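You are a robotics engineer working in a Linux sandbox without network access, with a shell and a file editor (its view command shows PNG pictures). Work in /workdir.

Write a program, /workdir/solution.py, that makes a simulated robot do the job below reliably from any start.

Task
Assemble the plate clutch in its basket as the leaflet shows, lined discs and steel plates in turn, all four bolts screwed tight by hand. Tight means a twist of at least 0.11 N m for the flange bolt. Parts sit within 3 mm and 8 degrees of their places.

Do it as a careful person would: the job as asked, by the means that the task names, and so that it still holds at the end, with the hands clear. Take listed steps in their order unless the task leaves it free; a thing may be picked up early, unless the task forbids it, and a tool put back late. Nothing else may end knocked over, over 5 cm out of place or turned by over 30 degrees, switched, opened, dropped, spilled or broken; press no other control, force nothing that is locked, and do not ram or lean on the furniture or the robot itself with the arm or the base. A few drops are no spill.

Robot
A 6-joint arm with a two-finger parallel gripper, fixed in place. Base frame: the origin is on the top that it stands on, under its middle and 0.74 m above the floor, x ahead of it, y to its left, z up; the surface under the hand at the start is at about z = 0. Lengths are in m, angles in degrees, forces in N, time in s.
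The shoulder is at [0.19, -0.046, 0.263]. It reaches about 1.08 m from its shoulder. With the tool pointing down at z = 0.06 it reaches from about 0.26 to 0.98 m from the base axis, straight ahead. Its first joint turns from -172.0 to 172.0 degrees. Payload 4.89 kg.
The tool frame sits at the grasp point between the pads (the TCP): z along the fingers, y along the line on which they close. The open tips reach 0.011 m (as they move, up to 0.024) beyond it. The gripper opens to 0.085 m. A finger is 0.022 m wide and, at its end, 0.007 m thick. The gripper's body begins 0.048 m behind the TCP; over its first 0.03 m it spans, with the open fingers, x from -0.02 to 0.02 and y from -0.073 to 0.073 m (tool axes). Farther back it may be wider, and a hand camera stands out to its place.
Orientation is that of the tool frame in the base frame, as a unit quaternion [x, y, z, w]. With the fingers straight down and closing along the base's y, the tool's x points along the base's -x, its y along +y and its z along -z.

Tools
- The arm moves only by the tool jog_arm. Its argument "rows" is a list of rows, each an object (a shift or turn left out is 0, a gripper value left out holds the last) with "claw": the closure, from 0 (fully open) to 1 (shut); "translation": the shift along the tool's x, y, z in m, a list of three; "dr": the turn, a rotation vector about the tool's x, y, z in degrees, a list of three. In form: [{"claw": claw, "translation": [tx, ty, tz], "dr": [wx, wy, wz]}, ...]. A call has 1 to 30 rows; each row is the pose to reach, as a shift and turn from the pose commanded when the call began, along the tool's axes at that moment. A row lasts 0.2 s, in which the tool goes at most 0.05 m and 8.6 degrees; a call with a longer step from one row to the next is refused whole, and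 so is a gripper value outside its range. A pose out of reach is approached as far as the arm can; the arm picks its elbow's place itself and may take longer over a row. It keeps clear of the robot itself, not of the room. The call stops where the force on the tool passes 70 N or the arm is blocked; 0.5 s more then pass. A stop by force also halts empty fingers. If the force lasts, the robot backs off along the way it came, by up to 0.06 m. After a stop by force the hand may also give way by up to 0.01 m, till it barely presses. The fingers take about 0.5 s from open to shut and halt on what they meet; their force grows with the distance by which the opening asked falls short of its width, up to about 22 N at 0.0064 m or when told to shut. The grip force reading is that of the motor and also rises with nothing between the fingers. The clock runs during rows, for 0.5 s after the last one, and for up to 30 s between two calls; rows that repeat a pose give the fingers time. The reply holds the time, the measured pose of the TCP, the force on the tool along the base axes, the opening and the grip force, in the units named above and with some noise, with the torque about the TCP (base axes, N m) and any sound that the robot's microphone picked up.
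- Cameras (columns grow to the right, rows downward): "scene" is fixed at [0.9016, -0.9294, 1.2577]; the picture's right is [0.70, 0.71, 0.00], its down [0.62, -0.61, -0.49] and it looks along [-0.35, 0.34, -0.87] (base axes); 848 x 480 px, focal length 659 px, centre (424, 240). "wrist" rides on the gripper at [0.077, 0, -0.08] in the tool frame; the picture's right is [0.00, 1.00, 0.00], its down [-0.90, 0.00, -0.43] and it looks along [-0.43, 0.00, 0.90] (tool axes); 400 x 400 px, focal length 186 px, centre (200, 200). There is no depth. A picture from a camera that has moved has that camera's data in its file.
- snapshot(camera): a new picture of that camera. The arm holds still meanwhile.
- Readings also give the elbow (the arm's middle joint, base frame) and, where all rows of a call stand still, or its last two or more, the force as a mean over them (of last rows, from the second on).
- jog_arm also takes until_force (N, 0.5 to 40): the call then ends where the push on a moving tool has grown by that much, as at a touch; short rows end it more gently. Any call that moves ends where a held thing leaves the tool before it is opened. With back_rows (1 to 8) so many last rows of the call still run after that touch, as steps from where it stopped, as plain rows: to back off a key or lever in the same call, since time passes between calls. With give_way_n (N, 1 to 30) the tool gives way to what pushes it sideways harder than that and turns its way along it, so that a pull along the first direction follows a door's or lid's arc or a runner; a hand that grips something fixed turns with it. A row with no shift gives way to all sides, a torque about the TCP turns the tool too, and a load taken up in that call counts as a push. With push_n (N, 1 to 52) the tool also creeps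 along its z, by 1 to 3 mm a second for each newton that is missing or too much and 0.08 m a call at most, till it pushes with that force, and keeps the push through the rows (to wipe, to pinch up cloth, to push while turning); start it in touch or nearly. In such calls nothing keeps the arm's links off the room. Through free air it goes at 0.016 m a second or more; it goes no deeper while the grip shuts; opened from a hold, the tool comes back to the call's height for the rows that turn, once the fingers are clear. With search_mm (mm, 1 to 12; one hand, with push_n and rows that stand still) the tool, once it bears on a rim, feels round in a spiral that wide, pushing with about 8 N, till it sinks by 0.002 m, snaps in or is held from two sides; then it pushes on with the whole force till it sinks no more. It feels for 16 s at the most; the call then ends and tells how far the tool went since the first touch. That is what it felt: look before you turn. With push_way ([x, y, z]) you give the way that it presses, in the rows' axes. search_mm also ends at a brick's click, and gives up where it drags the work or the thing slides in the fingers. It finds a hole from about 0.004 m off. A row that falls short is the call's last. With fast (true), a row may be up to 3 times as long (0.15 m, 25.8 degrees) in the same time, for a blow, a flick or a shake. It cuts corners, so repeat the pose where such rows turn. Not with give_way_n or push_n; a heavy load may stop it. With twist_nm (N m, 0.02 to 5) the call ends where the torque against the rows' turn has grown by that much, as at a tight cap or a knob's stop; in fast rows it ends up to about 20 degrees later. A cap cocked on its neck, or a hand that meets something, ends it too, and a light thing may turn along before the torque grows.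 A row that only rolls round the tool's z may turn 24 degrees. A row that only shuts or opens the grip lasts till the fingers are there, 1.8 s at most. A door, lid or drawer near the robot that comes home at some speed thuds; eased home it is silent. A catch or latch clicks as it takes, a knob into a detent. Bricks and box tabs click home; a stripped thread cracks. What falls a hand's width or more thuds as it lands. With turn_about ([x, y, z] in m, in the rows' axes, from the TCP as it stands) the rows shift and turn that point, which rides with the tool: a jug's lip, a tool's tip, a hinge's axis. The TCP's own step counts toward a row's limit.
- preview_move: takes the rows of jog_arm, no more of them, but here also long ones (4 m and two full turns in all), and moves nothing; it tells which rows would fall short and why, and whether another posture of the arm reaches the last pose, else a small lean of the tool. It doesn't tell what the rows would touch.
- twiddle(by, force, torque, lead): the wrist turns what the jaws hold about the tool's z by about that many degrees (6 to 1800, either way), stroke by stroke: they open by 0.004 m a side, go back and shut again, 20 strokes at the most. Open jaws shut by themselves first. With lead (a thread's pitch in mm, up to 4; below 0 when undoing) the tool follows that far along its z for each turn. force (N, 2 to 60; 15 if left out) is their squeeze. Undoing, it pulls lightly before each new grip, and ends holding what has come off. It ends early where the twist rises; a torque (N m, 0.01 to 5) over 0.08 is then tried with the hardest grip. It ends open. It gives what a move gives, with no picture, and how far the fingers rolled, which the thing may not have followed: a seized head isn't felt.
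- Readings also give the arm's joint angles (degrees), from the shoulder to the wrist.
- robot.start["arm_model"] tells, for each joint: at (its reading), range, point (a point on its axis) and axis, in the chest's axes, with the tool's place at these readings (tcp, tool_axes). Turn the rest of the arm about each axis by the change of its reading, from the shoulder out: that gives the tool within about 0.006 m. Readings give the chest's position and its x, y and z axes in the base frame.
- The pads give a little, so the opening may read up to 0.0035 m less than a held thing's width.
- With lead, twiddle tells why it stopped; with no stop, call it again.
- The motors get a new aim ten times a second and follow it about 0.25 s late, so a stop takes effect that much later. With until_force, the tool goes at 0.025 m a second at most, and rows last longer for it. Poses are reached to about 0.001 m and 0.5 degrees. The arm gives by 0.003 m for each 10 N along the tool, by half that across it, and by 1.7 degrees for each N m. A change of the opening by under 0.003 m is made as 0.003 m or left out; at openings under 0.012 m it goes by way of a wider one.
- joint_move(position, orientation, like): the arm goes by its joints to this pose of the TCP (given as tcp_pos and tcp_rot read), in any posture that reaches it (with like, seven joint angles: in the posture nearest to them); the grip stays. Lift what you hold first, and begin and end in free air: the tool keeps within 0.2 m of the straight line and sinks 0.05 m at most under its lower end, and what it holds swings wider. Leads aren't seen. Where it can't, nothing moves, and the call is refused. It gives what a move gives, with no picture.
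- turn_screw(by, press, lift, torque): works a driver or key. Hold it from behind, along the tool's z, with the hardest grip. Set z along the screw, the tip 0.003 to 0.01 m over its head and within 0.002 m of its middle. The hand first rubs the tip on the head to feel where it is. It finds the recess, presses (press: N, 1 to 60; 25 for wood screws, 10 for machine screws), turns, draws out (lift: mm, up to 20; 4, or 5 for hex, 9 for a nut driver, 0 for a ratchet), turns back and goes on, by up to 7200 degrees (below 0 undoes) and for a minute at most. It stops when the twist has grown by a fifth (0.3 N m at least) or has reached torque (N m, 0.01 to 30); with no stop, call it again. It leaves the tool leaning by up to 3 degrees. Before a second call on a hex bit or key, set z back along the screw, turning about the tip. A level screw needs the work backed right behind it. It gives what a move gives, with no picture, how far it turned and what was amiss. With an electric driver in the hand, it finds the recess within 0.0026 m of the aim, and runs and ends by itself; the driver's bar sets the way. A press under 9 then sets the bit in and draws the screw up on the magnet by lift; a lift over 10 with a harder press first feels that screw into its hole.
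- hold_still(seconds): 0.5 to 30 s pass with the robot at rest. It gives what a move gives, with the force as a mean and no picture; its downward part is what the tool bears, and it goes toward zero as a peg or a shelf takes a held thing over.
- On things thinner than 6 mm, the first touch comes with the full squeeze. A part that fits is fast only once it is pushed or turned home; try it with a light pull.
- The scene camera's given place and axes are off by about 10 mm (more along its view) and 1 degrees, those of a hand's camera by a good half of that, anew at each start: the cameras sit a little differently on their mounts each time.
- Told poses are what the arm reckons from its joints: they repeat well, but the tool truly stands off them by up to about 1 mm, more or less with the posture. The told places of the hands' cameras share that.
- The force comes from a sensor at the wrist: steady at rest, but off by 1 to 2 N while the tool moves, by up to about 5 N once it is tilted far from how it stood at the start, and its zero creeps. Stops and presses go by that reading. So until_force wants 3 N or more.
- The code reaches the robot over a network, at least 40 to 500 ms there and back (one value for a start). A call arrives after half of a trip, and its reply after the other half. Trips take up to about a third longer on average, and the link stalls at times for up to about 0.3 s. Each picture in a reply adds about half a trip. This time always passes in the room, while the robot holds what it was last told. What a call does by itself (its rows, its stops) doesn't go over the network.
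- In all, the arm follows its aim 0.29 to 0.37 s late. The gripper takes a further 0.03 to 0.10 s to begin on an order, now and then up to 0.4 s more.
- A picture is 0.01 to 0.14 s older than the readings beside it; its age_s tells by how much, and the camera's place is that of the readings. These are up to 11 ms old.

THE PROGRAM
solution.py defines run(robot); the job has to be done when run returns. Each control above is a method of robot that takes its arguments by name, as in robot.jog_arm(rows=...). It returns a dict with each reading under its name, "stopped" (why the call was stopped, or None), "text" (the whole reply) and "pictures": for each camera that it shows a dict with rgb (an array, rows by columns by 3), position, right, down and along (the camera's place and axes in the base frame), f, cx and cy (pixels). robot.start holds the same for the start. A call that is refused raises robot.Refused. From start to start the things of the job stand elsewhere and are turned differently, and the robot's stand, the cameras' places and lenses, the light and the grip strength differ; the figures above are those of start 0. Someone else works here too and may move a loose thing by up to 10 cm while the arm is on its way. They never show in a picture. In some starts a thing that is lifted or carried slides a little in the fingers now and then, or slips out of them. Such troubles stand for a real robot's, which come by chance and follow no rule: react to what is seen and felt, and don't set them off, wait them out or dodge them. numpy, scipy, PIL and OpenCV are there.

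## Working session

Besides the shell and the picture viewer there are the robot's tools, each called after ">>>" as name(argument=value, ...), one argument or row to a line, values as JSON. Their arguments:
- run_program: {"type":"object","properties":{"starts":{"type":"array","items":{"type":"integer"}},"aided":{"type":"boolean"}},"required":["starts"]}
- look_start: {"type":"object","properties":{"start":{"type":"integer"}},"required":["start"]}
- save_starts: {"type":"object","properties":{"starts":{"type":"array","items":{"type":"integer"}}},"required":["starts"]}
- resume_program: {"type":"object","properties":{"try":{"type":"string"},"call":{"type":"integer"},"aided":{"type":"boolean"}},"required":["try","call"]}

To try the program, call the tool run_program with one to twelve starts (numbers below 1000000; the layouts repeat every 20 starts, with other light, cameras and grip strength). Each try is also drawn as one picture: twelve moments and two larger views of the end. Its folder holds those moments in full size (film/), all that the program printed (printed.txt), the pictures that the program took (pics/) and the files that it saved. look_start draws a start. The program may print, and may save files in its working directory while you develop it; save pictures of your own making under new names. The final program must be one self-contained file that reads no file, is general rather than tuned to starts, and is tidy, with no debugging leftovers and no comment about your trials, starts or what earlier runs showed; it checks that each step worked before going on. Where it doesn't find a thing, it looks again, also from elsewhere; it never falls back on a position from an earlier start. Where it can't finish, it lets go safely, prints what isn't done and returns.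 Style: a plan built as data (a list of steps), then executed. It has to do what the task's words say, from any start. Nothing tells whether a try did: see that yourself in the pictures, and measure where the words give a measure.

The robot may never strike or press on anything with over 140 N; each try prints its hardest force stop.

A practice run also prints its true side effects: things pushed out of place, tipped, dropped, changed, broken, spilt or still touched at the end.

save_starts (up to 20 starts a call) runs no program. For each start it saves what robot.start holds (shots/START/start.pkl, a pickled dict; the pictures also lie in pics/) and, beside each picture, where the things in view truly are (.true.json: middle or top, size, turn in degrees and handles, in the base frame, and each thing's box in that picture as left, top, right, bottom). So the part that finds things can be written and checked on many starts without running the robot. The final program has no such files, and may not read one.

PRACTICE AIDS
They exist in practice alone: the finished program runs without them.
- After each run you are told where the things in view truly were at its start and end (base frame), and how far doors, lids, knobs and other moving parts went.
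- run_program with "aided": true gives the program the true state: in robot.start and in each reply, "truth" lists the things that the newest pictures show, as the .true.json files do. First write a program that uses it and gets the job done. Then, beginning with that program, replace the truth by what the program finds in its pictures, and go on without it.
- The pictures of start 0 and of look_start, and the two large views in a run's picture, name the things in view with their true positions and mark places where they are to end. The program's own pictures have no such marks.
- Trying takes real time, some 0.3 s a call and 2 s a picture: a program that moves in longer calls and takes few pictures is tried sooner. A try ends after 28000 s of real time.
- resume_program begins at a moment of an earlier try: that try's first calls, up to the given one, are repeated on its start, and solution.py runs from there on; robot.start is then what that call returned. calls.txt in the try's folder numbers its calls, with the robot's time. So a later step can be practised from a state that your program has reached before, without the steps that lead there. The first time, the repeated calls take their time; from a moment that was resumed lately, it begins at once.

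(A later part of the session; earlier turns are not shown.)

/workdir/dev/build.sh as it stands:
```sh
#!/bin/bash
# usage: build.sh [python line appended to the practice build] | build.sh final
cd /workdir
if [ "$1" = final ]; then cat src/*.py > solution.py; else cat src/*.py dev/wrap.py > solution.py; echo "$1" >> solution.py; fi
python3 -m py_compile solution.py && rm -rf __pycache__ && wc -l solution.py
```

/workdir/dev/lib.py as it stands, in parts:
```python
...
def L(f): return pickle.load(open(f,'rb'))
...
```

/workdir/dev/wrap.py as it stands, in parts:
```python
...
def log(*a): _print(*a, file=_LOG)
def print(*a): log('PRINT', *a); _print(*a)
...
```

```bash
cd /workdir; dev/build.sh final; cp -r src dev/src_050; for s in 100 101 102 106 108 110; do echo == $s; grep -n "DROP\|# truth\|astray\|PRINT\|STEP\|# take\|lay down" runs/050_start$s/log.txt | cut -c1-190 | head -60 | tail -32; done; ls runs/050_start100 | head -30
```

```text
2001 solution.py
== 100
16:#### STEP centre washer 12
35:# truth []
37:# take centre washer [ 547.5 -330.7   21.     0.3    0.     0. ] awk 0.0 side 0 tilt 0 room 10.0
58:#### STEP splined centre 44
59:# truth []
61:# take splined centre [ 518.  -436.    32.     0.5    0.     0. ] awk 0.0 side 0 tilt 0 room 10.0
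84:#### STEP lined disc 1 61
85:# truth []
87:# take lined disc [ 338.3 -577.3   25.5    0.5    0.     0. ] awk 0.0 side 1 tilt 0 room 3.3
110:#### STEP steel plate 1 78
111:# truth []
113:# take steel plate [ 338.  -155.    25.     0.3    0.     0. ] awk 0.0 side 60 tilt 0 room 3.6
123:# DROP steel plate left 72
125:PRINT steel plate 1: dropped on purpose
156:# astray [(array([ 350.9, -363.3,   88.8,    0.2,    0.6,    9.4]), np.float64(0.22), 'err [  7.9 -70.3  21.8] yaw -7.8 tilt 32')] []
157:# truth [('toothed', [0.343, -0.293, 0.067], 32)]
174:# astray [] []
207:# truth [('toothed', [0.343, -0.293, 0.067], 32)]
209:# take steel plate [ 507.7 -154.8   25.     0.3    0.     0. ] awk 0.0 side -60 tilt 0 room 5.2
232:PRINT steel plate 1: the fingers do not hold the steel plate
264:# astray [(array([ 348. , -359.3,   86.3,    1.3,   -1.8,   11.6]), np.float64(0.77), 'err [ 0.  -0.3  0.3] yaw 0.3 tilt 13')] [([0.348, -0.359, 0.086], 13)]
297:# truth [('toothed', [0.34, -0.29, 0.067], 30), ('toothed', [0.348, -0.359, 0.086], 13)]
315:# astray [(array([ 345.7, -352.4,   87.4,   -1.2,   -1.1,   11.5]), np.float64(0.77), 'err [-0.3 -0.4  0.4] yaw -0.2 tilt 12')] [([0.346, -0.352, 0.087], 12)]
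348:# truth [('toothed', [0.348, -0.286, 0.065], 35), ('toothed', [0.346, -0.352, 0.087], 12)]
350:PRINT steel plate 1: the hand cannot get at the steel plate
362:# astray [(array([ 345.8, -352.2,   87.5,   -1.2,   -1.5,   11.4]), np.float64(0.76), 'err [-0.2 -0.2  0.5] yaw -0.2 tilt 12')] [([0.346, -0.352, 0.087], 12)]
363:# truth [('toothed', [0.348, -0.286, 0.065], 35), ('toothed', [0.346, -0.352, 0.087], 12)]
365:PRINT steel plate 1: the hand cannot get at the steel plate
377:# astray [(array([ 345.9, -352.3,   87.6,   -1. ,   -1. ,   11.4]), np.float64(0.78), 'err [-0.1 -0.3  0.6] yaw -0.0 tilt 12')] [([0.346, -0.352, 0.087], 12)]
378:# truth [('toothed', [0.348, -0.286, 0.065], 35), ('toothed', [0.346, -0.352, 0.087], 12)]
380:PRINT steel plate 1: the hand cannot get at the steel plate
387:PRINT LEFT ['steel plate 1'] time 547.7
== 101
256:PRINT steel plate 2: dropped on purpose
281:# truth [('toothed', [0.415, -0.259, 0.027], 2)]
283:# take steel plate [ 415.6 -259.4   25.    -4.7    0.     0. ] awk 0.0 side 40 tilt 0 room 10.0
307:#### STEP lined disc 3 224
308:# truth []
310:# take lined disc [ 287.2 -770.5   25.5   -0.1    0.     0. ] awk 0.0 side -60 tilt 0 room 4.2
334:#### STEP steel plate 3 242
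335:# truth []
337:# take steel plate [288.5 -60.9  25.    0.    0.    0. ] awk 0.0 side 75 tilt 0 room 10.0
347:# lay down
356:# take steel plate [ 285.3 -205.5   25.    -0.8    0.     0. ] awk 0.0 side -1 tilt 0 room 4.5
380:#### STEP lined disc 4 276
381:# truth []
383:# take lined disc [ 457.2 -770.5   25.5    0.     0.     0. ] awk 0.0 side 0 tilt 0 room 2.8
393:# DROP lined disc left 26
395:PRINT lined disc 4: dropped on purpose
426:# astray [(array([ 307. , -431.2,   70.3,    5.2,   -1.5,   30.7]), np.float64(0.24), 'err [ -1.    7.8 -14.7] yaw -2.8 tilt 7')] [([0.297, -0.415, 0.054], 0), ([0.297, -0.414, 0.063], 0
427:# truth [('lined d', [0.308, -0.439, 0.085], 7)]
429:PRINT lined disc 4: the hand cannot get at the lined disc
441:# astray [(array([ 306.8, -430.8,   68.1,   10.1,    3.7,   33.2]), np.float64(0.24), 'err [ -1.2   8.2 -16.9] yaw 2.1 tilt 7')] [([0.297, -0.415, 0.054], 0), ([0.297, -0.414, 0.063], 0)
442:# truth [('lined d', [0.308, -0.439, 0.085], 7)]
444:PRINT lined disc 4: the hand cannot get at the lined disc
456:# astray [(array([ 307.1, -431.3,   71.2,    4.1,   -2.3,   30.2]), np.float64(0.23), 'err [ -0.9   7.7 -13.8] yaw -3.9 tilt 7')] [([0.297, -0.415, 0.054], 0), ([0.297, -0.414, 0.063], 0
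457:# truth [('lined d', [0.308, -0.439, 0.085], 7)]
459:PRINT lined disc 4: the hand cannot get at the lined disc
471:# astray [(array([ 306.8, -431.3,   70.4,    6.6,   -2.9,   30.3]), np.float64(0.23), 'err [ -1.2   7.7 -14.6] yaw -1.4 tilt 7')] [([0.297, -0.415, 0.054], 0), ([0.297, -0.414, 0.063], 0
472:# truth [('lined d', [0.308, -0.439, 0.085], 7)]
474:PRINT lined disc 4: the hand cannot get at the lined disc
486:# astray [(array([ 307.2, -431.4,   70.6,    7.7,   -3.2,   30.6]), np.float64(0.25), 'err [ -0.8   7.6 -14.4] yaw -0.3 tilt 7')] [([0.297, -0.415, 0.054], 0), ([0.297, -0.414, 0.063], 0
487:# truth [('lined d', [0.308, -0.439, 0.085], 7)]
489:PRINT lined disc 4: the hand cannot get at the lined disc
501:# astray [(array([ 307. , -431.3,   70.8,    7.6,   -4.1,   30.2]), np.float64(0.24), 'err [ -1.    7.7 -14.2] yaw -0.4 tilt 7')] [([0.297, -0.415, 0.054], 0), ([0.297, -0.414, 0.063], 0
== 102
257:PRINT steel plate 2: dropped on purpose
281:# truth [('lined d', [0.296, -0.549, 0.033], 17), ('toothed', [0.417, -0.258, 0.028], 3)]
283:# take steel plate [ 417.3 -257.3   27.5   -4.8   -0.8   -3.2] awk 0.0 side 40 tilt 3 room 9.5
306:#### STEP lined disc 3 223
307:# truth [('lined d', [0.295, -0.549, 0.033], 17)]
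309:# take lined disc [ 458.3 -769.5   25.5    0.     0.     0. ] awk 0.0 side -60 tilt 0 room 3.5
319:# DROP lined disc left 82
321:PRINT lined disc 3: dropped on purpose
352:# astray [] [([0.297, -0.415, 0.058], 0), ([0.297, -0.415, 0.054], 0)]
385:# truth [('lined d', [0.297, -0.55, 0.033], 9), ('lined d', [0.34, -0.506, 0.061], 25)]
387:# take lined disc [ 298.1 -550.5   33.4    5.2   -2.2    9.6] awk 0.0 side 80 tilt 10 room 7.2
393:PRINT lined disc 3: the fingers met something on the way to the lined disc
424:# astray [] [([0.297, -0.415, 0.058], 0), ([0.297, -0.415, 0.054], 0)]
457:# truth [('lined d', [0.296, -0.55, 0.033], 9), ('lined d', [0.339, -0.509, 0.062], 26)]
467:# take lined disc [ 296.7 -550.3   34.2    5.2   -2.4    9.3] awk 0.0 side -100 tilt 10 room 6.7
474:PRINT lined disc 3: the fingers met something on the way to the lined disc
506:# astray [] [([0.297, -0.415, 0.058], 0), ([0.297, -0.415, 0.054], 0)]
539:# truth [('lined d', [0.295, -0.55, 0.035], 14), ('lined d', [0.356, -0.528, 0.031], 15)]
541:# take lined disc [ 357.3 -527.6   31.2    7.8    8.8   11.9] awk 0.0 side -53 tilt 15 room 4.1
557:PRINT lined disc 3: the lined disc is not to be seen on the fingers
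588:# astray [] [([0.297, -0.415, 0.058], 0), ([0.297, -0.415, 0.054], 0)]
621:# truth [('lined d', [0.295, -0.55, 0.034], 13), ('lined d', [0.35, -0.539, 0.03], 15)]
631:# take lined disc [ 351.  -539.1   31.2   11.1    8.9   11.4] awk 0.0 side -6 tilt 14 room 9.7
638:PRINT lined disc 3: the fingers met something on the way to the lined disc
669:# astray [] [([0.297, -0.415, 0.058], 0), ([0.297, -0.415, 0.054], 0)]
702:# truth [('lined d', [0.295, -0.55, 0.034], 13), ('lined d', [0.351, -0.539, 0.03], 15)]
712:# take lined disc [ 351.4 -539.2   31.3   11.4    8.9   11.4] awk 0.0 side 175 tilt 14 room 9.1
720:PRINT lined disc 3: the fingers met something on the way to the lined disc
752:# astray [] [([0.297, -0.415, 0.058], 0), ([0.297, -0.415, 0.054], 0)]
785:# truth [('lined d', [0.295, -0.551, 0.034], 13), ('lined d', [0.351, -0.539, 0.03], 14)]
795:# take lined disc [ 352.1 -539.2   31.1   11.7    8.5   11.5] awk 0.0 side -20 tilt 14 room 1.5
802:PRINT lined disc 3: the fingers met something on the way to the lined disc
== 106
59:# truth []
61:# take splined centre [ 468.2 -483.    32.     0.8    0.     0. ] awk 0.0 side 1 tilt 0 room 10.0
85:#### STEP lined disc 1 62
86:# truth []
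88:# take lined disc [ 288.2 -624.2   25.5    0.     0.     0. ] awk 0.0 side 60 tilt 0 room 4.0
112:#### STEP steel plate 1 80
113:# truth []
115:# take steel plate [ 287.9 -202.    25.     0.1    0.     0. ] awk 0.0 side 60 tilt 0 room 4.2
126:# DROP steel plate left 42
128:PRINT steel plate 1: dropped on purpose
159:# astray [] [([0.296, -0.357, 0.063], 55)]
192:# truth [('toothed', [0.296, -0.357, 0.063], 55)]
194:# take steel plate [ 457.8 -202.    25.     0.     0.     0. ] awk 0.0 side 0 tilt 0 room 2.8
210:PRINT steel plate 1: the steel plate did not go in
212:# truth [('toothed', [0.296, -0.357, 0.063], 55), ('toothed', [0.297, -0.413, 0.121], 0)]
220:PRINT steel plate 1: the steel plate did not go in
222:# truth [('toothed', [0.296, -0.359, 0.06], 52), ('toothed', [0.298, -0.414, 0.122], 4)]
223:# lay down
233:# take steel plate [ 459.7 -202.9   25.     5.7    0.     0. ] awk 0.0 side 126 tilt 0 room 1.1
248:PRINT steel plate 1: the steel plate did not go in
284:# astray [] [([0.297, -0.357, 0.059], 51)]
317:# truth [('toothed', [0.297, -0.357, 0.059], 51)]
319:# take steel plate [ 460.5 -203.1   25.     5.7    0.     0. ] awk 0.0 side -54 tilt 0 room 1.8
337:PRINT steel plate 1: the steel plate did not go in
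339:# truth [('toothed', [0.297, -0.357, 0.059], 51), ('toothed', [0.299, -0.413, 0.122], 0)]
347:PRINT steel plate 1: the steel plate did not go in
349:# truth [('toothed', [0.296, -0.357, 0.059], 51), ('toothed', [0.297, -0.415, 0.122], 1)]
350:# lay down
359:# take steel plate [ 458.2 -203.8   25.    -6.3    0.     0. ] awk 0.0 side -66 tilt 0 room 0.6
377:PRINT steel plate 1: the steel plate did not go in
380:# lay down
387:PRINT LEFT ['steel plate 1'] time 483.2
== 108
58:#### STEP splined centre 44
59:# truth []
61:# take splined centre [ 545.7 -477.3   32.     0.4    0.     0. ] awk 0.0 side 0 tilt 0 room 10.0
86:#### STEP lined disc 1 63
87:# truth []
89:# take lined disc [ 335.5 -625.8   25.5    0.2    0.     0. ] awk 0.0 side 0 tilt 0 room 3.8
113:#### STEP steel plate 1 81
114:# truth []
116:# take steel plate [ 335.9 -203.4   25.     0.     0.     0. ] awk 0.0 side 0 tilt 0 room 3.7
127:# DROP steel plate left 41
129:PRINT steel plate 1: dropped on purpose
160:# astray [(array([ 354.3, -413.6,   88.9,    5.9,   10.1,   -0.1]), np.float64(0.23), 'err [  5.3 -61.6  27.9] yaw 8.9 tilt 54')] [([0.349, -0.352, 0.061], 54)]
161:# truth [('toothed', [0.349, -0.352, 0.061], 54)]
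163:PRINT steel plate 1: the hand cannot get at the steel plate
175:# astray [(array([ 354.9, -412.8,   88.4,    0.2,   12.7,   -0.1]), np.float64(0.23), 'err [  5.9 -60.8  27.4] yaw 3.2 tilt 54')] [([0.349, -0.352, 0.061], 54)]
176:# truth [('toothed', [0.349, -0.352, 0.061], 54)]
178:PRINT steel plate 1: the hand cannot get at the steel plate
190:# astray [(array([ 354.4, -412.8,   88. ,    0. ,   10.9,   -0.5]), np.float64(0.24), 'err [  5.4 -60.8  27. ] yaw 3.0 tilt 54')] [([0.349, -0.352, 0.061], 54)]
191:# truth [('toothed', [0.349, -0.352, 0.061], 54)]
193:PRINT steel plate 1: the hand cannot get at the steel plate
205:# astray [(array([ 358.5, -413.6,   84.3,   -7.9,   20.8,   -4.4]), np.float64(0.25), 'err [  9.5 -61.6  23.3] yaw -4.9 tilt 54')] [([0.349, -0.352, 0.061], 54)]
206:# truth [('toothed', [0.349, -0.352, 0.061], 54)]
208:PRINT steel plate 1: the hand cannot get at the steel plate
220:# astray [(array([ 358.7, -414.4,   83.9,    6.4,   21.5,    2.5]), np.float64(0.24), 'err [  9.7 -62.4  22.9] yaw -8.6 tilt 54')] [([0.349, -0.352, 0.061], 54)]
221:# truth [('toothed', [0.349, -0.352, 0.061], 54)]
223:PRINT steel plate 1: the hand cannot get at the steel plate
235:# astray [] [([0.349, -0.352, 0.061], 54)]
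268:# truth [('toothed', [0.349, -0.352, 0.061], 54)]
270:# take steel plate [ 505.7 -203.9   25.     0.     0.     0. ] awk 0.0 side 0 tilt 0 room 3.9
284:PRINT steel plate 1: the steel plate did not go in
287:# lay down
297:PRINT LEFT ['steel plate 1'] time 306.0
== 110
197:# take steel plate [ 289.6 -262.8   23.4   -0.     0.1  -10.1] awk 0.0 side 60 tilt 10 room 2.6
221:#### STEP lined disc 2 163
222:# truth []
224:# take lined disc [ 456.8 -626.6   25.5   -0.1    0.     0. ] awk 0.0 side 60 tilt 0 room 3.9
234:# DROP lined disc left 178
236:PRINT lined disc 2: dropped on purpose
260:# truth [('lined d', [0.407, -0.555, 0.029], 14)]
262:# take lined disc [ 286.5 -770.    25.5   -0.2    0.     0. ] awk 0.0 side 60 tilt 0 room 4.0
284:#### STEP steel plate 2 209
285:# truth [('lined d', [0.407, -0.555, 0.029], 14)]
287:# take steel plate [ 456.9 -204.9   25.    -0.1    0.     0. ] awk 0.0 side -0 tilt 0 room 3.3
312:#### STEP lined disc 3 228
313:# truth [('lined d', [0.407, -0.555, 0.029], 14)]
315:# take lined disc [ 456.4 -770.3   25.5   -0.1    0.     0. ] awk 0.0 side 60 tilt 0 room 4.0
325:# DROP lined disc left 100
327:PRINT lined disc 3: dropped on purpose
351:# truth [('lined d', [0.41, -0.556, 0.021], 7), ('lined d', [0.336, -0.507, 0.056], 31)]
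353:# take lined disc [ 335.8 -507.8   55.    -0.    11.9   28.7] awk 0.0 side 90 tilt 31 room 4.0
375:#### STEP steel plate 3 274
376:# truth [('lined d', [0.41, -0.556, 0.02], 6)]
378:# take steel plate [287.5 -61.   25.   -0.1   0.    0. ] awk 0.0 side 75 tilt 0 room 10.0
388:# lay down
398:# take steel plate [ 455.3 -206.4   25.    -0.2    0.     0. ] awk 0.0 side -0 tilt 0 room 5.0
407:# DROP steel plate left 32
409:PRINT steel plate 3: dropped on purpose
440:# astray [] [([0.297, -0.415, 0.056], 0), ([0.316, -0.385, 0.083], 8), ([0.297, -0.415, 0.06], 0)]
473:# truth [('toothed', [0.316, -0.385, 0.083], 8), ('lined d', [0.41, -0.556, 0.02], 6)]
474:PRINT steel plate 3: no steel plate is to be seen
505:# astray [] [([0.297, -0.415, 0.056], 0), ([0.316, -0.385, 0.083], 8), ([0.297, -0.415, 0.06], 0)]
538:# truth [('toothed', [0.316, -0.385, 0.083], 8), ('lined d', [0.41, -0.556, 0.02], 6)]
539:PRINT steel plate 3: no steel plate is to be seen
573:PRINT CRASH ution.py", line 2043, in new
calls.txt
film
film.png
log.txt
p004.pkl
p006.pkl
p008.pkl
p010.pkl
p012.pkl
p014.pkl
p016.pkl
p018.pkl
p020.pkl
p022.pkl
p024.pkl
p026.pkl
p028.pkl
p031.pkl
p037.pkl
p044.pkl
p048.pkl
p055.pkl
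p061.pkl
p065.pkl
p072.pkl
p078.pkl
p082.pkl
p091.pkl
p094.pkl
p096.pkl
```

```bash
cd /workdir; cat dev/mont.py; cat > dev/t30.py <<'E'
exec(open('dev/lib.py').read())
import re
def searches(d):
    lines=open(f'runs/{d}/log.txt').read().split('\n'); out=[]
    for i,l in enumerate(lines):
        if l.startswith('# search basket'):
            ns=[]
            for m in lines[i+1:]:
                if m.startswith('# astray'): break
                if m.endswith('SNAP'): ns.append(int(m.split()[0]))
            out.append(ns)
    return out
if __name__=='__main__':
    ims=[]
    for s,k in ((100,0),(106,0),(110,-2),(101,-1),(102,-1),(100,-1)):
        d=f'050_start{s}'; ns=searches(d)[k]; print(d,ns)
        ims.append(np.hstack([np.asarray(L(f'runs/{d}/p{n:03d}.pkl')['rgb'])[:,:,::-1] for n in ns]))
    cv2.imwrite('dev/o1.png',np.vstack(ims[:3])); cv2.imwrite('dev/o2.png',np.vstack(ims[3:]))
E
python3 dev/t30.py
```

```text
import sys,pickle,cv2,numpy as np
def load(f):
    if f.endswith('.png'): return cv2.imread(f)
    return pickle.load(open(f,'rb'))['rgb'][:,:,::-1].copy()
def mont(ims,cols,out,scale=1,names=None):
    ims=[cv2.resize(i,None,fx=scale,fy=scale,interpolation=cv2.INTER_CUBIC) if scale!=1 else i.copy() for i in ims]
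    if names:
        for i,n in zip(ims,names): cv2.putText(i,n,(5,16),0,0.5,(0,255,255),1)
    h=max(i.shape[0] for i in ims); w=max(i.shape[1] for i in ims)
    ims=[np.pad(i,((0,h-i.shape[0]),(0,w-i.shape[1]),(0,0))) for i in ims]
    while len(ims)%cols: ims.append(ims[0]*0)
    cv2.imwrite(out,np.vstack([np.hstack(ims[j:j+cols]) for j in range(0,len(ims),cols)]))
if __name__=='__main__':
    out,cols,scale=sys.argv[1],int(sys.argv[2]),float(sys.argv[3])
    mont([load(f) for f in sys.argv[4:]],cols,out,scale,[f.split('/')[-1] for f in sys.argv[4:]])
050_start100 [110, 112, 114]
050_start106 [113, 115, 117]
050_start110 [322, 324, 326]
050_start101 [353, 355, 357]
050_start102 [592, 594, 596]
050_start100 [291, 293, 295]
```

View /workdir/dev/o1.png

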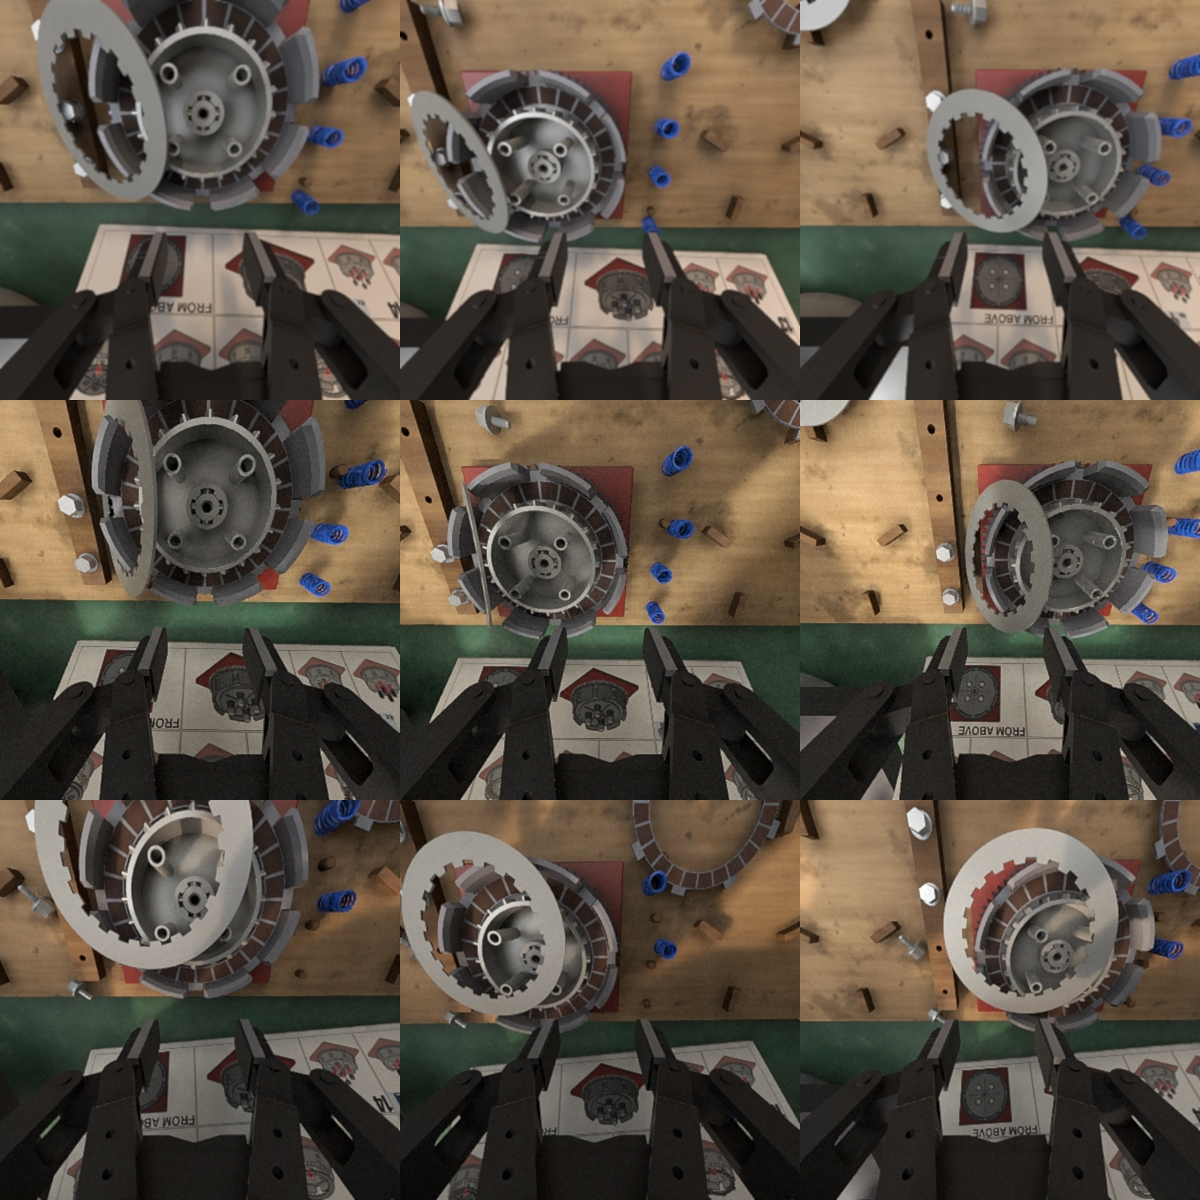

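View /workdir/dev/o2.png

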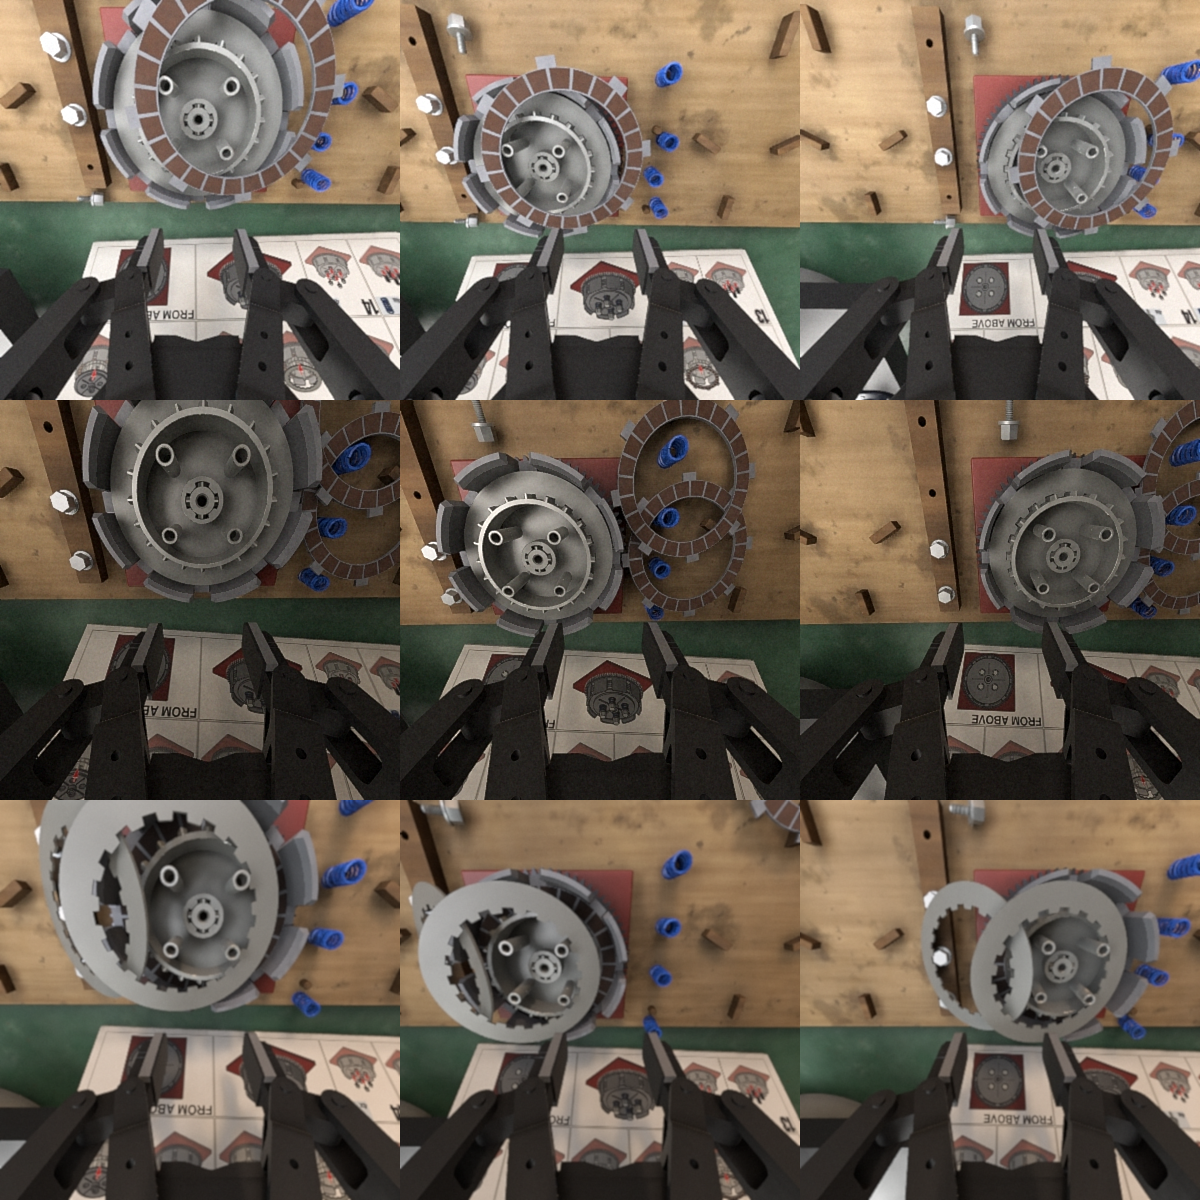

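```bash
cd /workdir; cat src/a_head.py | sed -n 1,141p; cat src/d_arm.py; sed -n 385,394p runs/050_start102/log.txt | cut -c1-260
```

```text
"""Assembles the plate clutch: washer, splined centre, discs and plates in turn, push piece, cover, springs, bolts.

The scene camera finds the board. The hand camera is calibrated on the basket and then measures every part by
fitting its known edges. Lengths are in m and angles in degrees. The pose of a part is [x, y, z, yaw, pitch, roll]
of its middle in the base frame.
"""
from contextlib import suppress
from dataclasses import dataclass
from functools import cache, cached_property
from itertools import product

import cv2
import numpy as np
from scipy.optimize import least_squares
from scipy.spatial.transform import Rotation as Rot

X, Y, Z, YAW, PITCH, ROLL = range(6)
UP = np.array([0.0, 0.0, 1.0])


# ---------------------------------------------------------------- geometry

def heading(angle):
    """The level unit vector that points at this angle."""
    return np.array([np.cos(np.radians(angle)), np.sin(np.radians(angle)), 0.0])


def unit(vector):
    return vector / (np.linalg.norm(vector) + 1e-12)


def bearing(vector):
    return float(np.degrees(np.arctan2(vector[1], vector[0])))


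def wrap(angle, period=360.0):
    return (angle + period / 2) % period - period / 2


def apart(a, b):
    """The level distance between two points or poses."""
    return float(np.hypot(a[X] - b[X], a[Y] - b[Y]))


def axes_of(pose):
    return Rot.from_euler('ZYX', pose[YAW:], degrees=True)


def placed(points, pose):
    """Points of a part, in the base frame."""
    return np.asarray(points) @ axes_of(pose).as_matrix().T + pose[:3]


@dataclass(frozen=True, eq=False)
class Frame:
    """The place and axes of the tool or of a part."""
    place: np.ndarray
    axes: Rot

    @staticmethod
    def of(pose):
        return Frame(np.array(pose[:3], float), axes_of(pose))

    @staticmethod
    def tool(place, side, lean=0.0):
        """Fingers down, the hand camera toward the bearing `side`; a positive lean lays the wrist over to that side."""
        return Frame(np.array(place, float), Rot.from_euler('ZY', [side + 180.0, 180.0 - lean], degrees=True))

    @property
    def pose(self):
        (xx, _, _), (xy, _, _), (xz, yz, zz) = self.axes.as_matrix()
        return np.append(self.place, np.degrees([np.arctan2(xy, xx), np.arctan2(-xz, np.hypot(xx, xy)),
                                                 np.arctan2(yz, zz)]))

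    @property
    def side(self):
        return bearing(self.axes.apply([0, 1, 0])) + 90.0

    @property
    def tilt(self):
        """How far its z axis is off the vertical."""
        return float(np.degrees(np.arccos(min(1.0, abs(self.axes.apply(UP)[Z])))))

    def __mul__(self, other):
        return Frame(self.apply(other.place), self.axes * other.axes)

    def inv(self):
        return Frame(-self.axes.inv().apply(self.place), self.axes.inv())

    def apply(self, points):
        return self.axes.apply(points) + self.place

    def shifted(self, shift):
        return Frame(self.place + shift, self.axes)

    def at_height(self, z):
        return self.shifted((z - self.place[Z]) * UP)

    def turned(self, angle):
        return Frame(self.place, Rot.from_euler('z', angle, degrees=True) * self.axes)

    def toward(self, other, share):
        return Frame(self.place + share * (other.place - self.place),
                     self.axes * Rot.from_rotvec(share * (self.axes.inv() * other.axes).as_rotvec()))

    def angle_to(self, other):
        return float(np.degrees((self.axes.inv() * other.axes).magnitude()))


def fingertip(width):
    """How far the fingertips reach beyond the TCP at this opening."""
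    return float(np.sqrt(0.0576 ** 2 - (width / 2 - 0.0054) ** 2) - 0.0331)


def box(xs, ys, zs):
    return np.array(list(product(xs, ys, zs)), float)


def gripper_hulls(width):
    """The corners of convex pieces that make up the gripper, in the tool frame."""
    end, gap = fingertip(width), width / 2
    pad = box((-0.011, 0.011), (gap, gap + 0.007), (end,))
    back = box((-0.011, 0.011), (gap, gap + 0.014), (end - 0.012, end - 0.038))
    inner = [box((-0.0195, 0.0195), (gap + 0.001, gap + 0.014), (end - 0.039,)),
             box((-0.0195, 0.0195), (0.006, 0.022), (-0.078,))]
    outer = [box((-0.0135, 0.0135), (gap + 0.01, gap + 0.03), (end - 0.044,)),
             box((-0.0135, 0.0135), (0.04, 0.048 + 0.6 * gap), (-0.065, -0.078))]
    pieces = [np.vstack(piece) for piece in ([pad, back], inner, outer)]
    body = np.vstack([box((-0.02, 0.02), (-0.035, 0.035), (-0.048,)), box((-0.038, 0.038), (-0.038, 0.038), (-0.08,))])
    return pieces + [piece * [1, -1, 1] for piece in pieces] + [body]


@cache
def hand_points(width):
    """Points all over the gripper, its camera and the wrist, in the tool frame."""
    hulls = gripper_hulls(width) + [box((0.03, 0.1), (-0.045, 0.045), (-0.06, -0.1)),
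                                    box((-0.042, 0.042), (-0.042, 0.042), (-0.1, -0.3))]
    between = [hull[:, None] * share + hull * (1 - share) for hull in hulls for share in (0.25, 0.5)]
    return np.unique(np.vstack([points.reshape(-1, 3) for points in between]).round(4), axis=0)


# ---------------------------------------------------------------- the arm

OPEN = 0.085
CRUISE = 0.165              # the TCP's height for crossing the bench
CAMERA_OFFSET = 0.077
ROW_SHIFT, ROW_TURN, ROW_ROLL = 0.045, 8.2, 23.9
WRIST_LIMIT = 165.0
FOREARM = 0.047             # its radius at the wrist
COLUMN = np.array([0.06, 0.0, 0.0])     # on the axis of the first joint


class Trouble(Exception):
    """Something did not go as planned; the step may be tried again."""


class Slip(Trouble):
    """The part has left the fingers."""


def claw(width):
    return float(np.clip(1 - width / OPEN, 0, 1))


def wrist_place(frame):
    return frame.apply([0, 0, -0.24])


def shoulder(frame):
    """The bearing of the plane in which the arm bends, with the tool at this frame."""
    out = wrist_place(frame) - COLUMN
    return bearing(out) - np.degrees(np.arcsin(min(1.0, 0.133 / np.hypot(*out[:2]))))


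def forearm_end(frame):
    """Where the forearm ends, beside the wrist, with the tool at this frame."""
    aside = heading(shoulder(frame) - 90.0)
    return wrist_place(frame) + 0.127 * aside - 0.1 * unit(np.cross(aside, frame.axes.apply(UP)))


class Arm:
    """Moves the tool through frames given in the base frame, and keeps the latest reading."""

    def __init__(self, robot):
        self.robot, self.reading = robot, robot.start
        self.aim = self.tool

    @property
    def tool(self):
        return Frame(np.array(self.reading['tcp_pos'], float), Rot.from_quat(self.reading['tcp_rot']))

    @property
    def width(self):
        return float(self.reading['width'])

    @property
    def wrist(self):
        return float(self.reading['joint angles'][-1])

    def row(self, frame, width=None):
        change = self.aim.inv() * frame
        row = dict(translation=change.place.tolist(), dr=change.axes.as_rotvec(degrees=True).tolist())
        return row if width is None else dict(row, claw=claw(width))

    def jog(self, rows, **options):
        """Runs the rows and keeps track of the commanded pose. Returns why they were stopped, if they were."""
        start = self.aim
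        end = start * Frame(np.array(rows[-1].get('translation', [0.0] * 3)),
                            Rot.from_rotvec(rows[-1].get('dr', [0.0] * 3), degrees=True))
        self.reading = self.robot.jog_arm(rows=rows, **options)
        stopped, way = self.reading['stopped'], end.place - start.place
        if stopped and "row's line" in self.reading['text']:
            self.aim = start.toward(end, (self.tool.place - start.place) @ way / max(way @ way, 1e-12))
        elif stopped or 'push_n' in options:
            self.aim = self.tool
        elif 'out of reach' in self.reading['text']:
            self.aim = self.tool
            raise Trouble('the arm fell short of a pose')
        else:
            self.aim = end
        if stopped and 'left the tool' in stopped:
            raise Slip('the part slipped out of the fingers')
        return stopped

    def move(self, *stops, width=None, step=ROW_SHIFT, settle=0):
        """Goes through free air by these frames. Once it has settled for some rows, it reckons from where it stands."""
        path = [self.aim]
        for stop in stops:
            last = path[-1]
            rows = max(np.linalg.norm(stop.place - last.place) / step, last.angle_to(stop) / ROW_TURN)
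            count = int(np.ceil(rows - 0.02))
            if count and len(path) > 1 and unit(last.place - path[-2].place) @ unit(stop.place - last.place) < 0.7:
                path.append(last)
            path += [last.toward(stop, (k + 1) / count) for k in range(count)]
        path = (path[1:] or [stops[-1]]) + [stops[-1]] * settle
        while path:
            count = next((k for k, frame in enumerate(path) if k == 30 or self.aim.angle_to(frame) > 170), len(path))
            stopped = self.jog([self.row(frame, width) for frame in path[:count]])
            if stopped:
                raise Trouble(f'the arm was stopped ({stopped})')
            path = path[count:]
        if settle:
            self.aim = self.tool

    def may_reach(self, target):
        """A quick guess at `reaches`: the wrist keeps off the arm's column and within its range."""
        least = np.interp(target.place[Z], (0.06, 0.12, 0.15, 0.19), (0.283, 0.258, 0.232, 0.215))
        return apart(wrist_place(target), COLUMN) > least and self.way_round(target) is not None

    def way_round(self, target):
        """The turn about the vertical that leads to the target within the wrist's range, or None."""
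        wrist = self.wrist + wrap(shoulder(target) - shoulder(self.aim))
        end = wrap(wrist - (target.side - self.aim.side))
        return wrist - end if abs(end) <= WRIST_LIMIT + 5 else None

    def route(self, target, height=CRUISE):
        """The stops on the way to the target: up, across with the fingers pointing down, and down again."""
        turn = self.way_round(target)
        if turn is None:
            raise Trouble('the wrist cannot turn that far')
        start, end = (frame.at_height(max(frame.place[Z], height)) for frame in (self.aim, target))
        shares = np.linspace(0, 1, 2 + int(abs(turn) / 60))
        across = [Frame.tool(start.toward(end, share).place, start.side + share * turn) for share in shares]
        return [start] + across[start.tilt < 30:len(across) - (end.tilt < 30)] + [end, target]

    def travel(self, target, width=None, height=CRUISE):
        """Crosses the bench to the target, changing the opening only once it is up."""
        first, *rest = self.route(target, height)
        if width is not None and self.aim.place[Z] < height - 0.03:
            self.move(first)
        self.move(first, *rest, width=width, settle=2)

    def reaches(self, target):
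        rows = [self.row(frame) for frame in self.route(target)]
        for last, row in zip(rows, rows[1:]):
            turn = np.array(row['dr'])
            row['dr'] = min(turn, turn - 360 * unit(turn), key=lambda same: np.linalg.norm(same - last['dr'])).tolist()
        return 'fall short' not in self.robot.preview_move(rows=rows)['text']

    def lower(self, target, step, force, way=UP):
        """Comes down along this line to the target, in steps of this length. Returns whether it met something."""
        def above():
            return target.shifted(way * (self.aim.place[Z] - target.place[Z]) / way[Z])

        if apart(above().place, self.aim.place) > 0.0006 or target.angle_to(self.aim) > 1.0:
            self.move(above())
        while self.aim.place[Z] > target.place[Z] + 0.0003:
            start = above()
            count = int(np.ceil((start.place[Z] - target.place[Z]) / step))
            rows = [self.row(start.toward(target, (k + 1) / count)) for k in range(min(count, 30))]
            if self.jog(rows, until_force=force):
                return True
            if count <= 30:
                break
        return False

    def rise(self, height=CRUISE):
        """Goes straight up, slowly at first."""
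        self.move(self.aim.at_height(max(height, self.aim.place[Z])), step=0.025)

    def grip(self, *widths):
        """Moves the fingers to these openings in turn. A part that they only nudge on the way has not slipped."""
        for width in widths:
            try:
                self.jog([dict(claw=claw(width))] * 2)
            except Slip:
                self.jog([dict(claw=claw(width))] * 2)

    def spread(self, width):
        """Moves the fingers to this opening while their tips stay at one height."""
        widths = np.linspace(min(self.width, OPEN), width, 4)[[1, 2, 3, 3]]
        self.jog([self.row(self.aim.shifted((fingertip(step) - fingertip(min(self.width, OPEN))) * UP), step)
                  for step in widths])

    def let_go(self, width):
        """Lets go by moving the fingers to this opening. Their tips come no lower."""
        if width < self.width:
            with suppress(Slip):
                self.spread(width)
        if abs(self.width - width) > 0.003:
            self.grip(width)

    def press(self, force, **options):
        """Presses straight down with this force."""
        self.jog([dict(translation=[0, 0, 0])] * 5, push_n=force, push_way=self.aim.axes.inv().apply(-UP).tolist(),
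                 **options)


class Eyes:
    """The hand camera."""

    def __init__(self, arm):
        self.arm, self.mount, self.white = arm, np.zeros(6), np.ones(3)

    def snap(self):
        picture = self.arm.robot.snapshot(camera='wrist')['pictures']['wrist']
        return View(picture, (self.arm.tool, self.arm.width), self.mount, self.white)

    def look(self, frame, width=None):
        """A picture from this frame of the tool, which has to be clear of everything on the bench."""
        self.arm.travel(frame, width, min(CRUISE, max(frame.place[Z], 0.14)))
        return self.snap()

    def look_down(self, point, height, side=0.0, width=None):
        """A picture with the camera as nearly over the point as the arm can get, and the TCP at this height."""
        out = (point[:3] - CAMERA_OFFSET * heading(side) - COLUMN) * [1, 1, 0]
        place = COLUMN + unit(out) * np.clip(np.linalg.norm(out), 0.265, 0.86) + height * UP
        return self.look(Frame.tool(place, side), width)

    def find_basket(self):
        """Finds the board from afar, then calibrates the camera's mount and colours on the empty basket."""
        arm = self.arm
        arm.move(arm.aim.at_height(max(arm.aim.place[Z], 0.36)), width=OPEN)
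        basket, sureness = find_board(View(arm.robot.start['pictures']['scene']))
        for angle in (0, -45, 45, -90, 90):
            if sureness > 0.25:
                break
            wrist = self.look(Frame.tool(0.45 * heading(angle) + 0.42 * UP, angle + 90.0))
            scene = View(arm.robot.snapshot(camera='scene')['pictures']['scene'])
            basket, sureness = max(find_board(wrist), find_board(scene), key=lambda found: found[1])
        else:
            raise Trouble('the board with the basket is not to be seen')
        ahead = basket[YAW]
        arm.move(*arm.route(Frame.tool(placed([0.03, 0, 0.33], basket), ahead + 180.0), 0.33))
        views = [self.look(Frame.tool(placed([0.03, 0, 0.21], basket), ahead + 180.0))]
        basket = scan(BASKET, basket, views, 0.06, 0.002, heights=np.arange(-0.012, 0.013, 0.006))[0]
        basket[Z] = 0.0
        for side, back, height in ((180, 0.0, 0.115), (90, 0.0, 0.115), (0, 0.0, 0.115), (0, 0.04, 0.14)):
            frame = Frame.tool(basket[:3] - back * heading(ahead + side) + height * UP, ahead + side)
            arm.move(*arm.route(frame, 0.115), settle=1)
            views.append(self.snap())
        self.mount, basket = calibrate(views, basket)
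        if score(BASKET, basket, views)[0] < 0.5:
            raise Trouble('the basket does not look as it should')
        floor = placed(np.vstack([arc(radius, 0.045)[:, :3] for radius in (0.022, 0.028, 0.033)]), basket)
        grey = np.median(np.vstack([sample(view.rgb, view.project(floor)) for view in views[1:]]), axis=0)
        self.white = grey / grey.mean()
        return basket


# truth [('lined d', [0.297, -0.55, 0.033], 9), ('lined d', [0.34, -0.506, 0.061], 25)]
290 preview every row is in reach
# take lined disc [ 298.1 -550.5   33.4    5.2   -2.2    9.6] awk 0.0 side 80 tilt 10 room 7.2
291 t482 19 [ 296.7 -551.6   76.6] s80 l9 j19 F [-0.2, 0.0, 0.3] Tz -0.02 w66.4 g0
292 SNAP
# confirm [ 297.6 -550.3   33.4    5.5   -2.2    9.6] err [ 0.6 -0.3  0.4] yaw -0.5 tilt 9
293 t483 1 [ 297.3 -551.    76.6] s80 l10 j18 F [-0.1, 0.4, 0.3] Tz -0.02 w66.4 g0
294 t486 8 until=4.0 [ 297.7 -551.1   52.8] s80 l10 j18 F [-0.4, -0.1, 0.3] Tz -0.05 w66.4 g0 stopped in row 7: the force on the tool changed by as much as was aske
PRINT lined disc 3: the fingers met something on the way to the lined disc
295 t487 5 [ 297.5 -551.6  165.6] s80 l10 j18 F [0.0, 0.3, -0.4] Tz -0.03 w66.4 g0
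```

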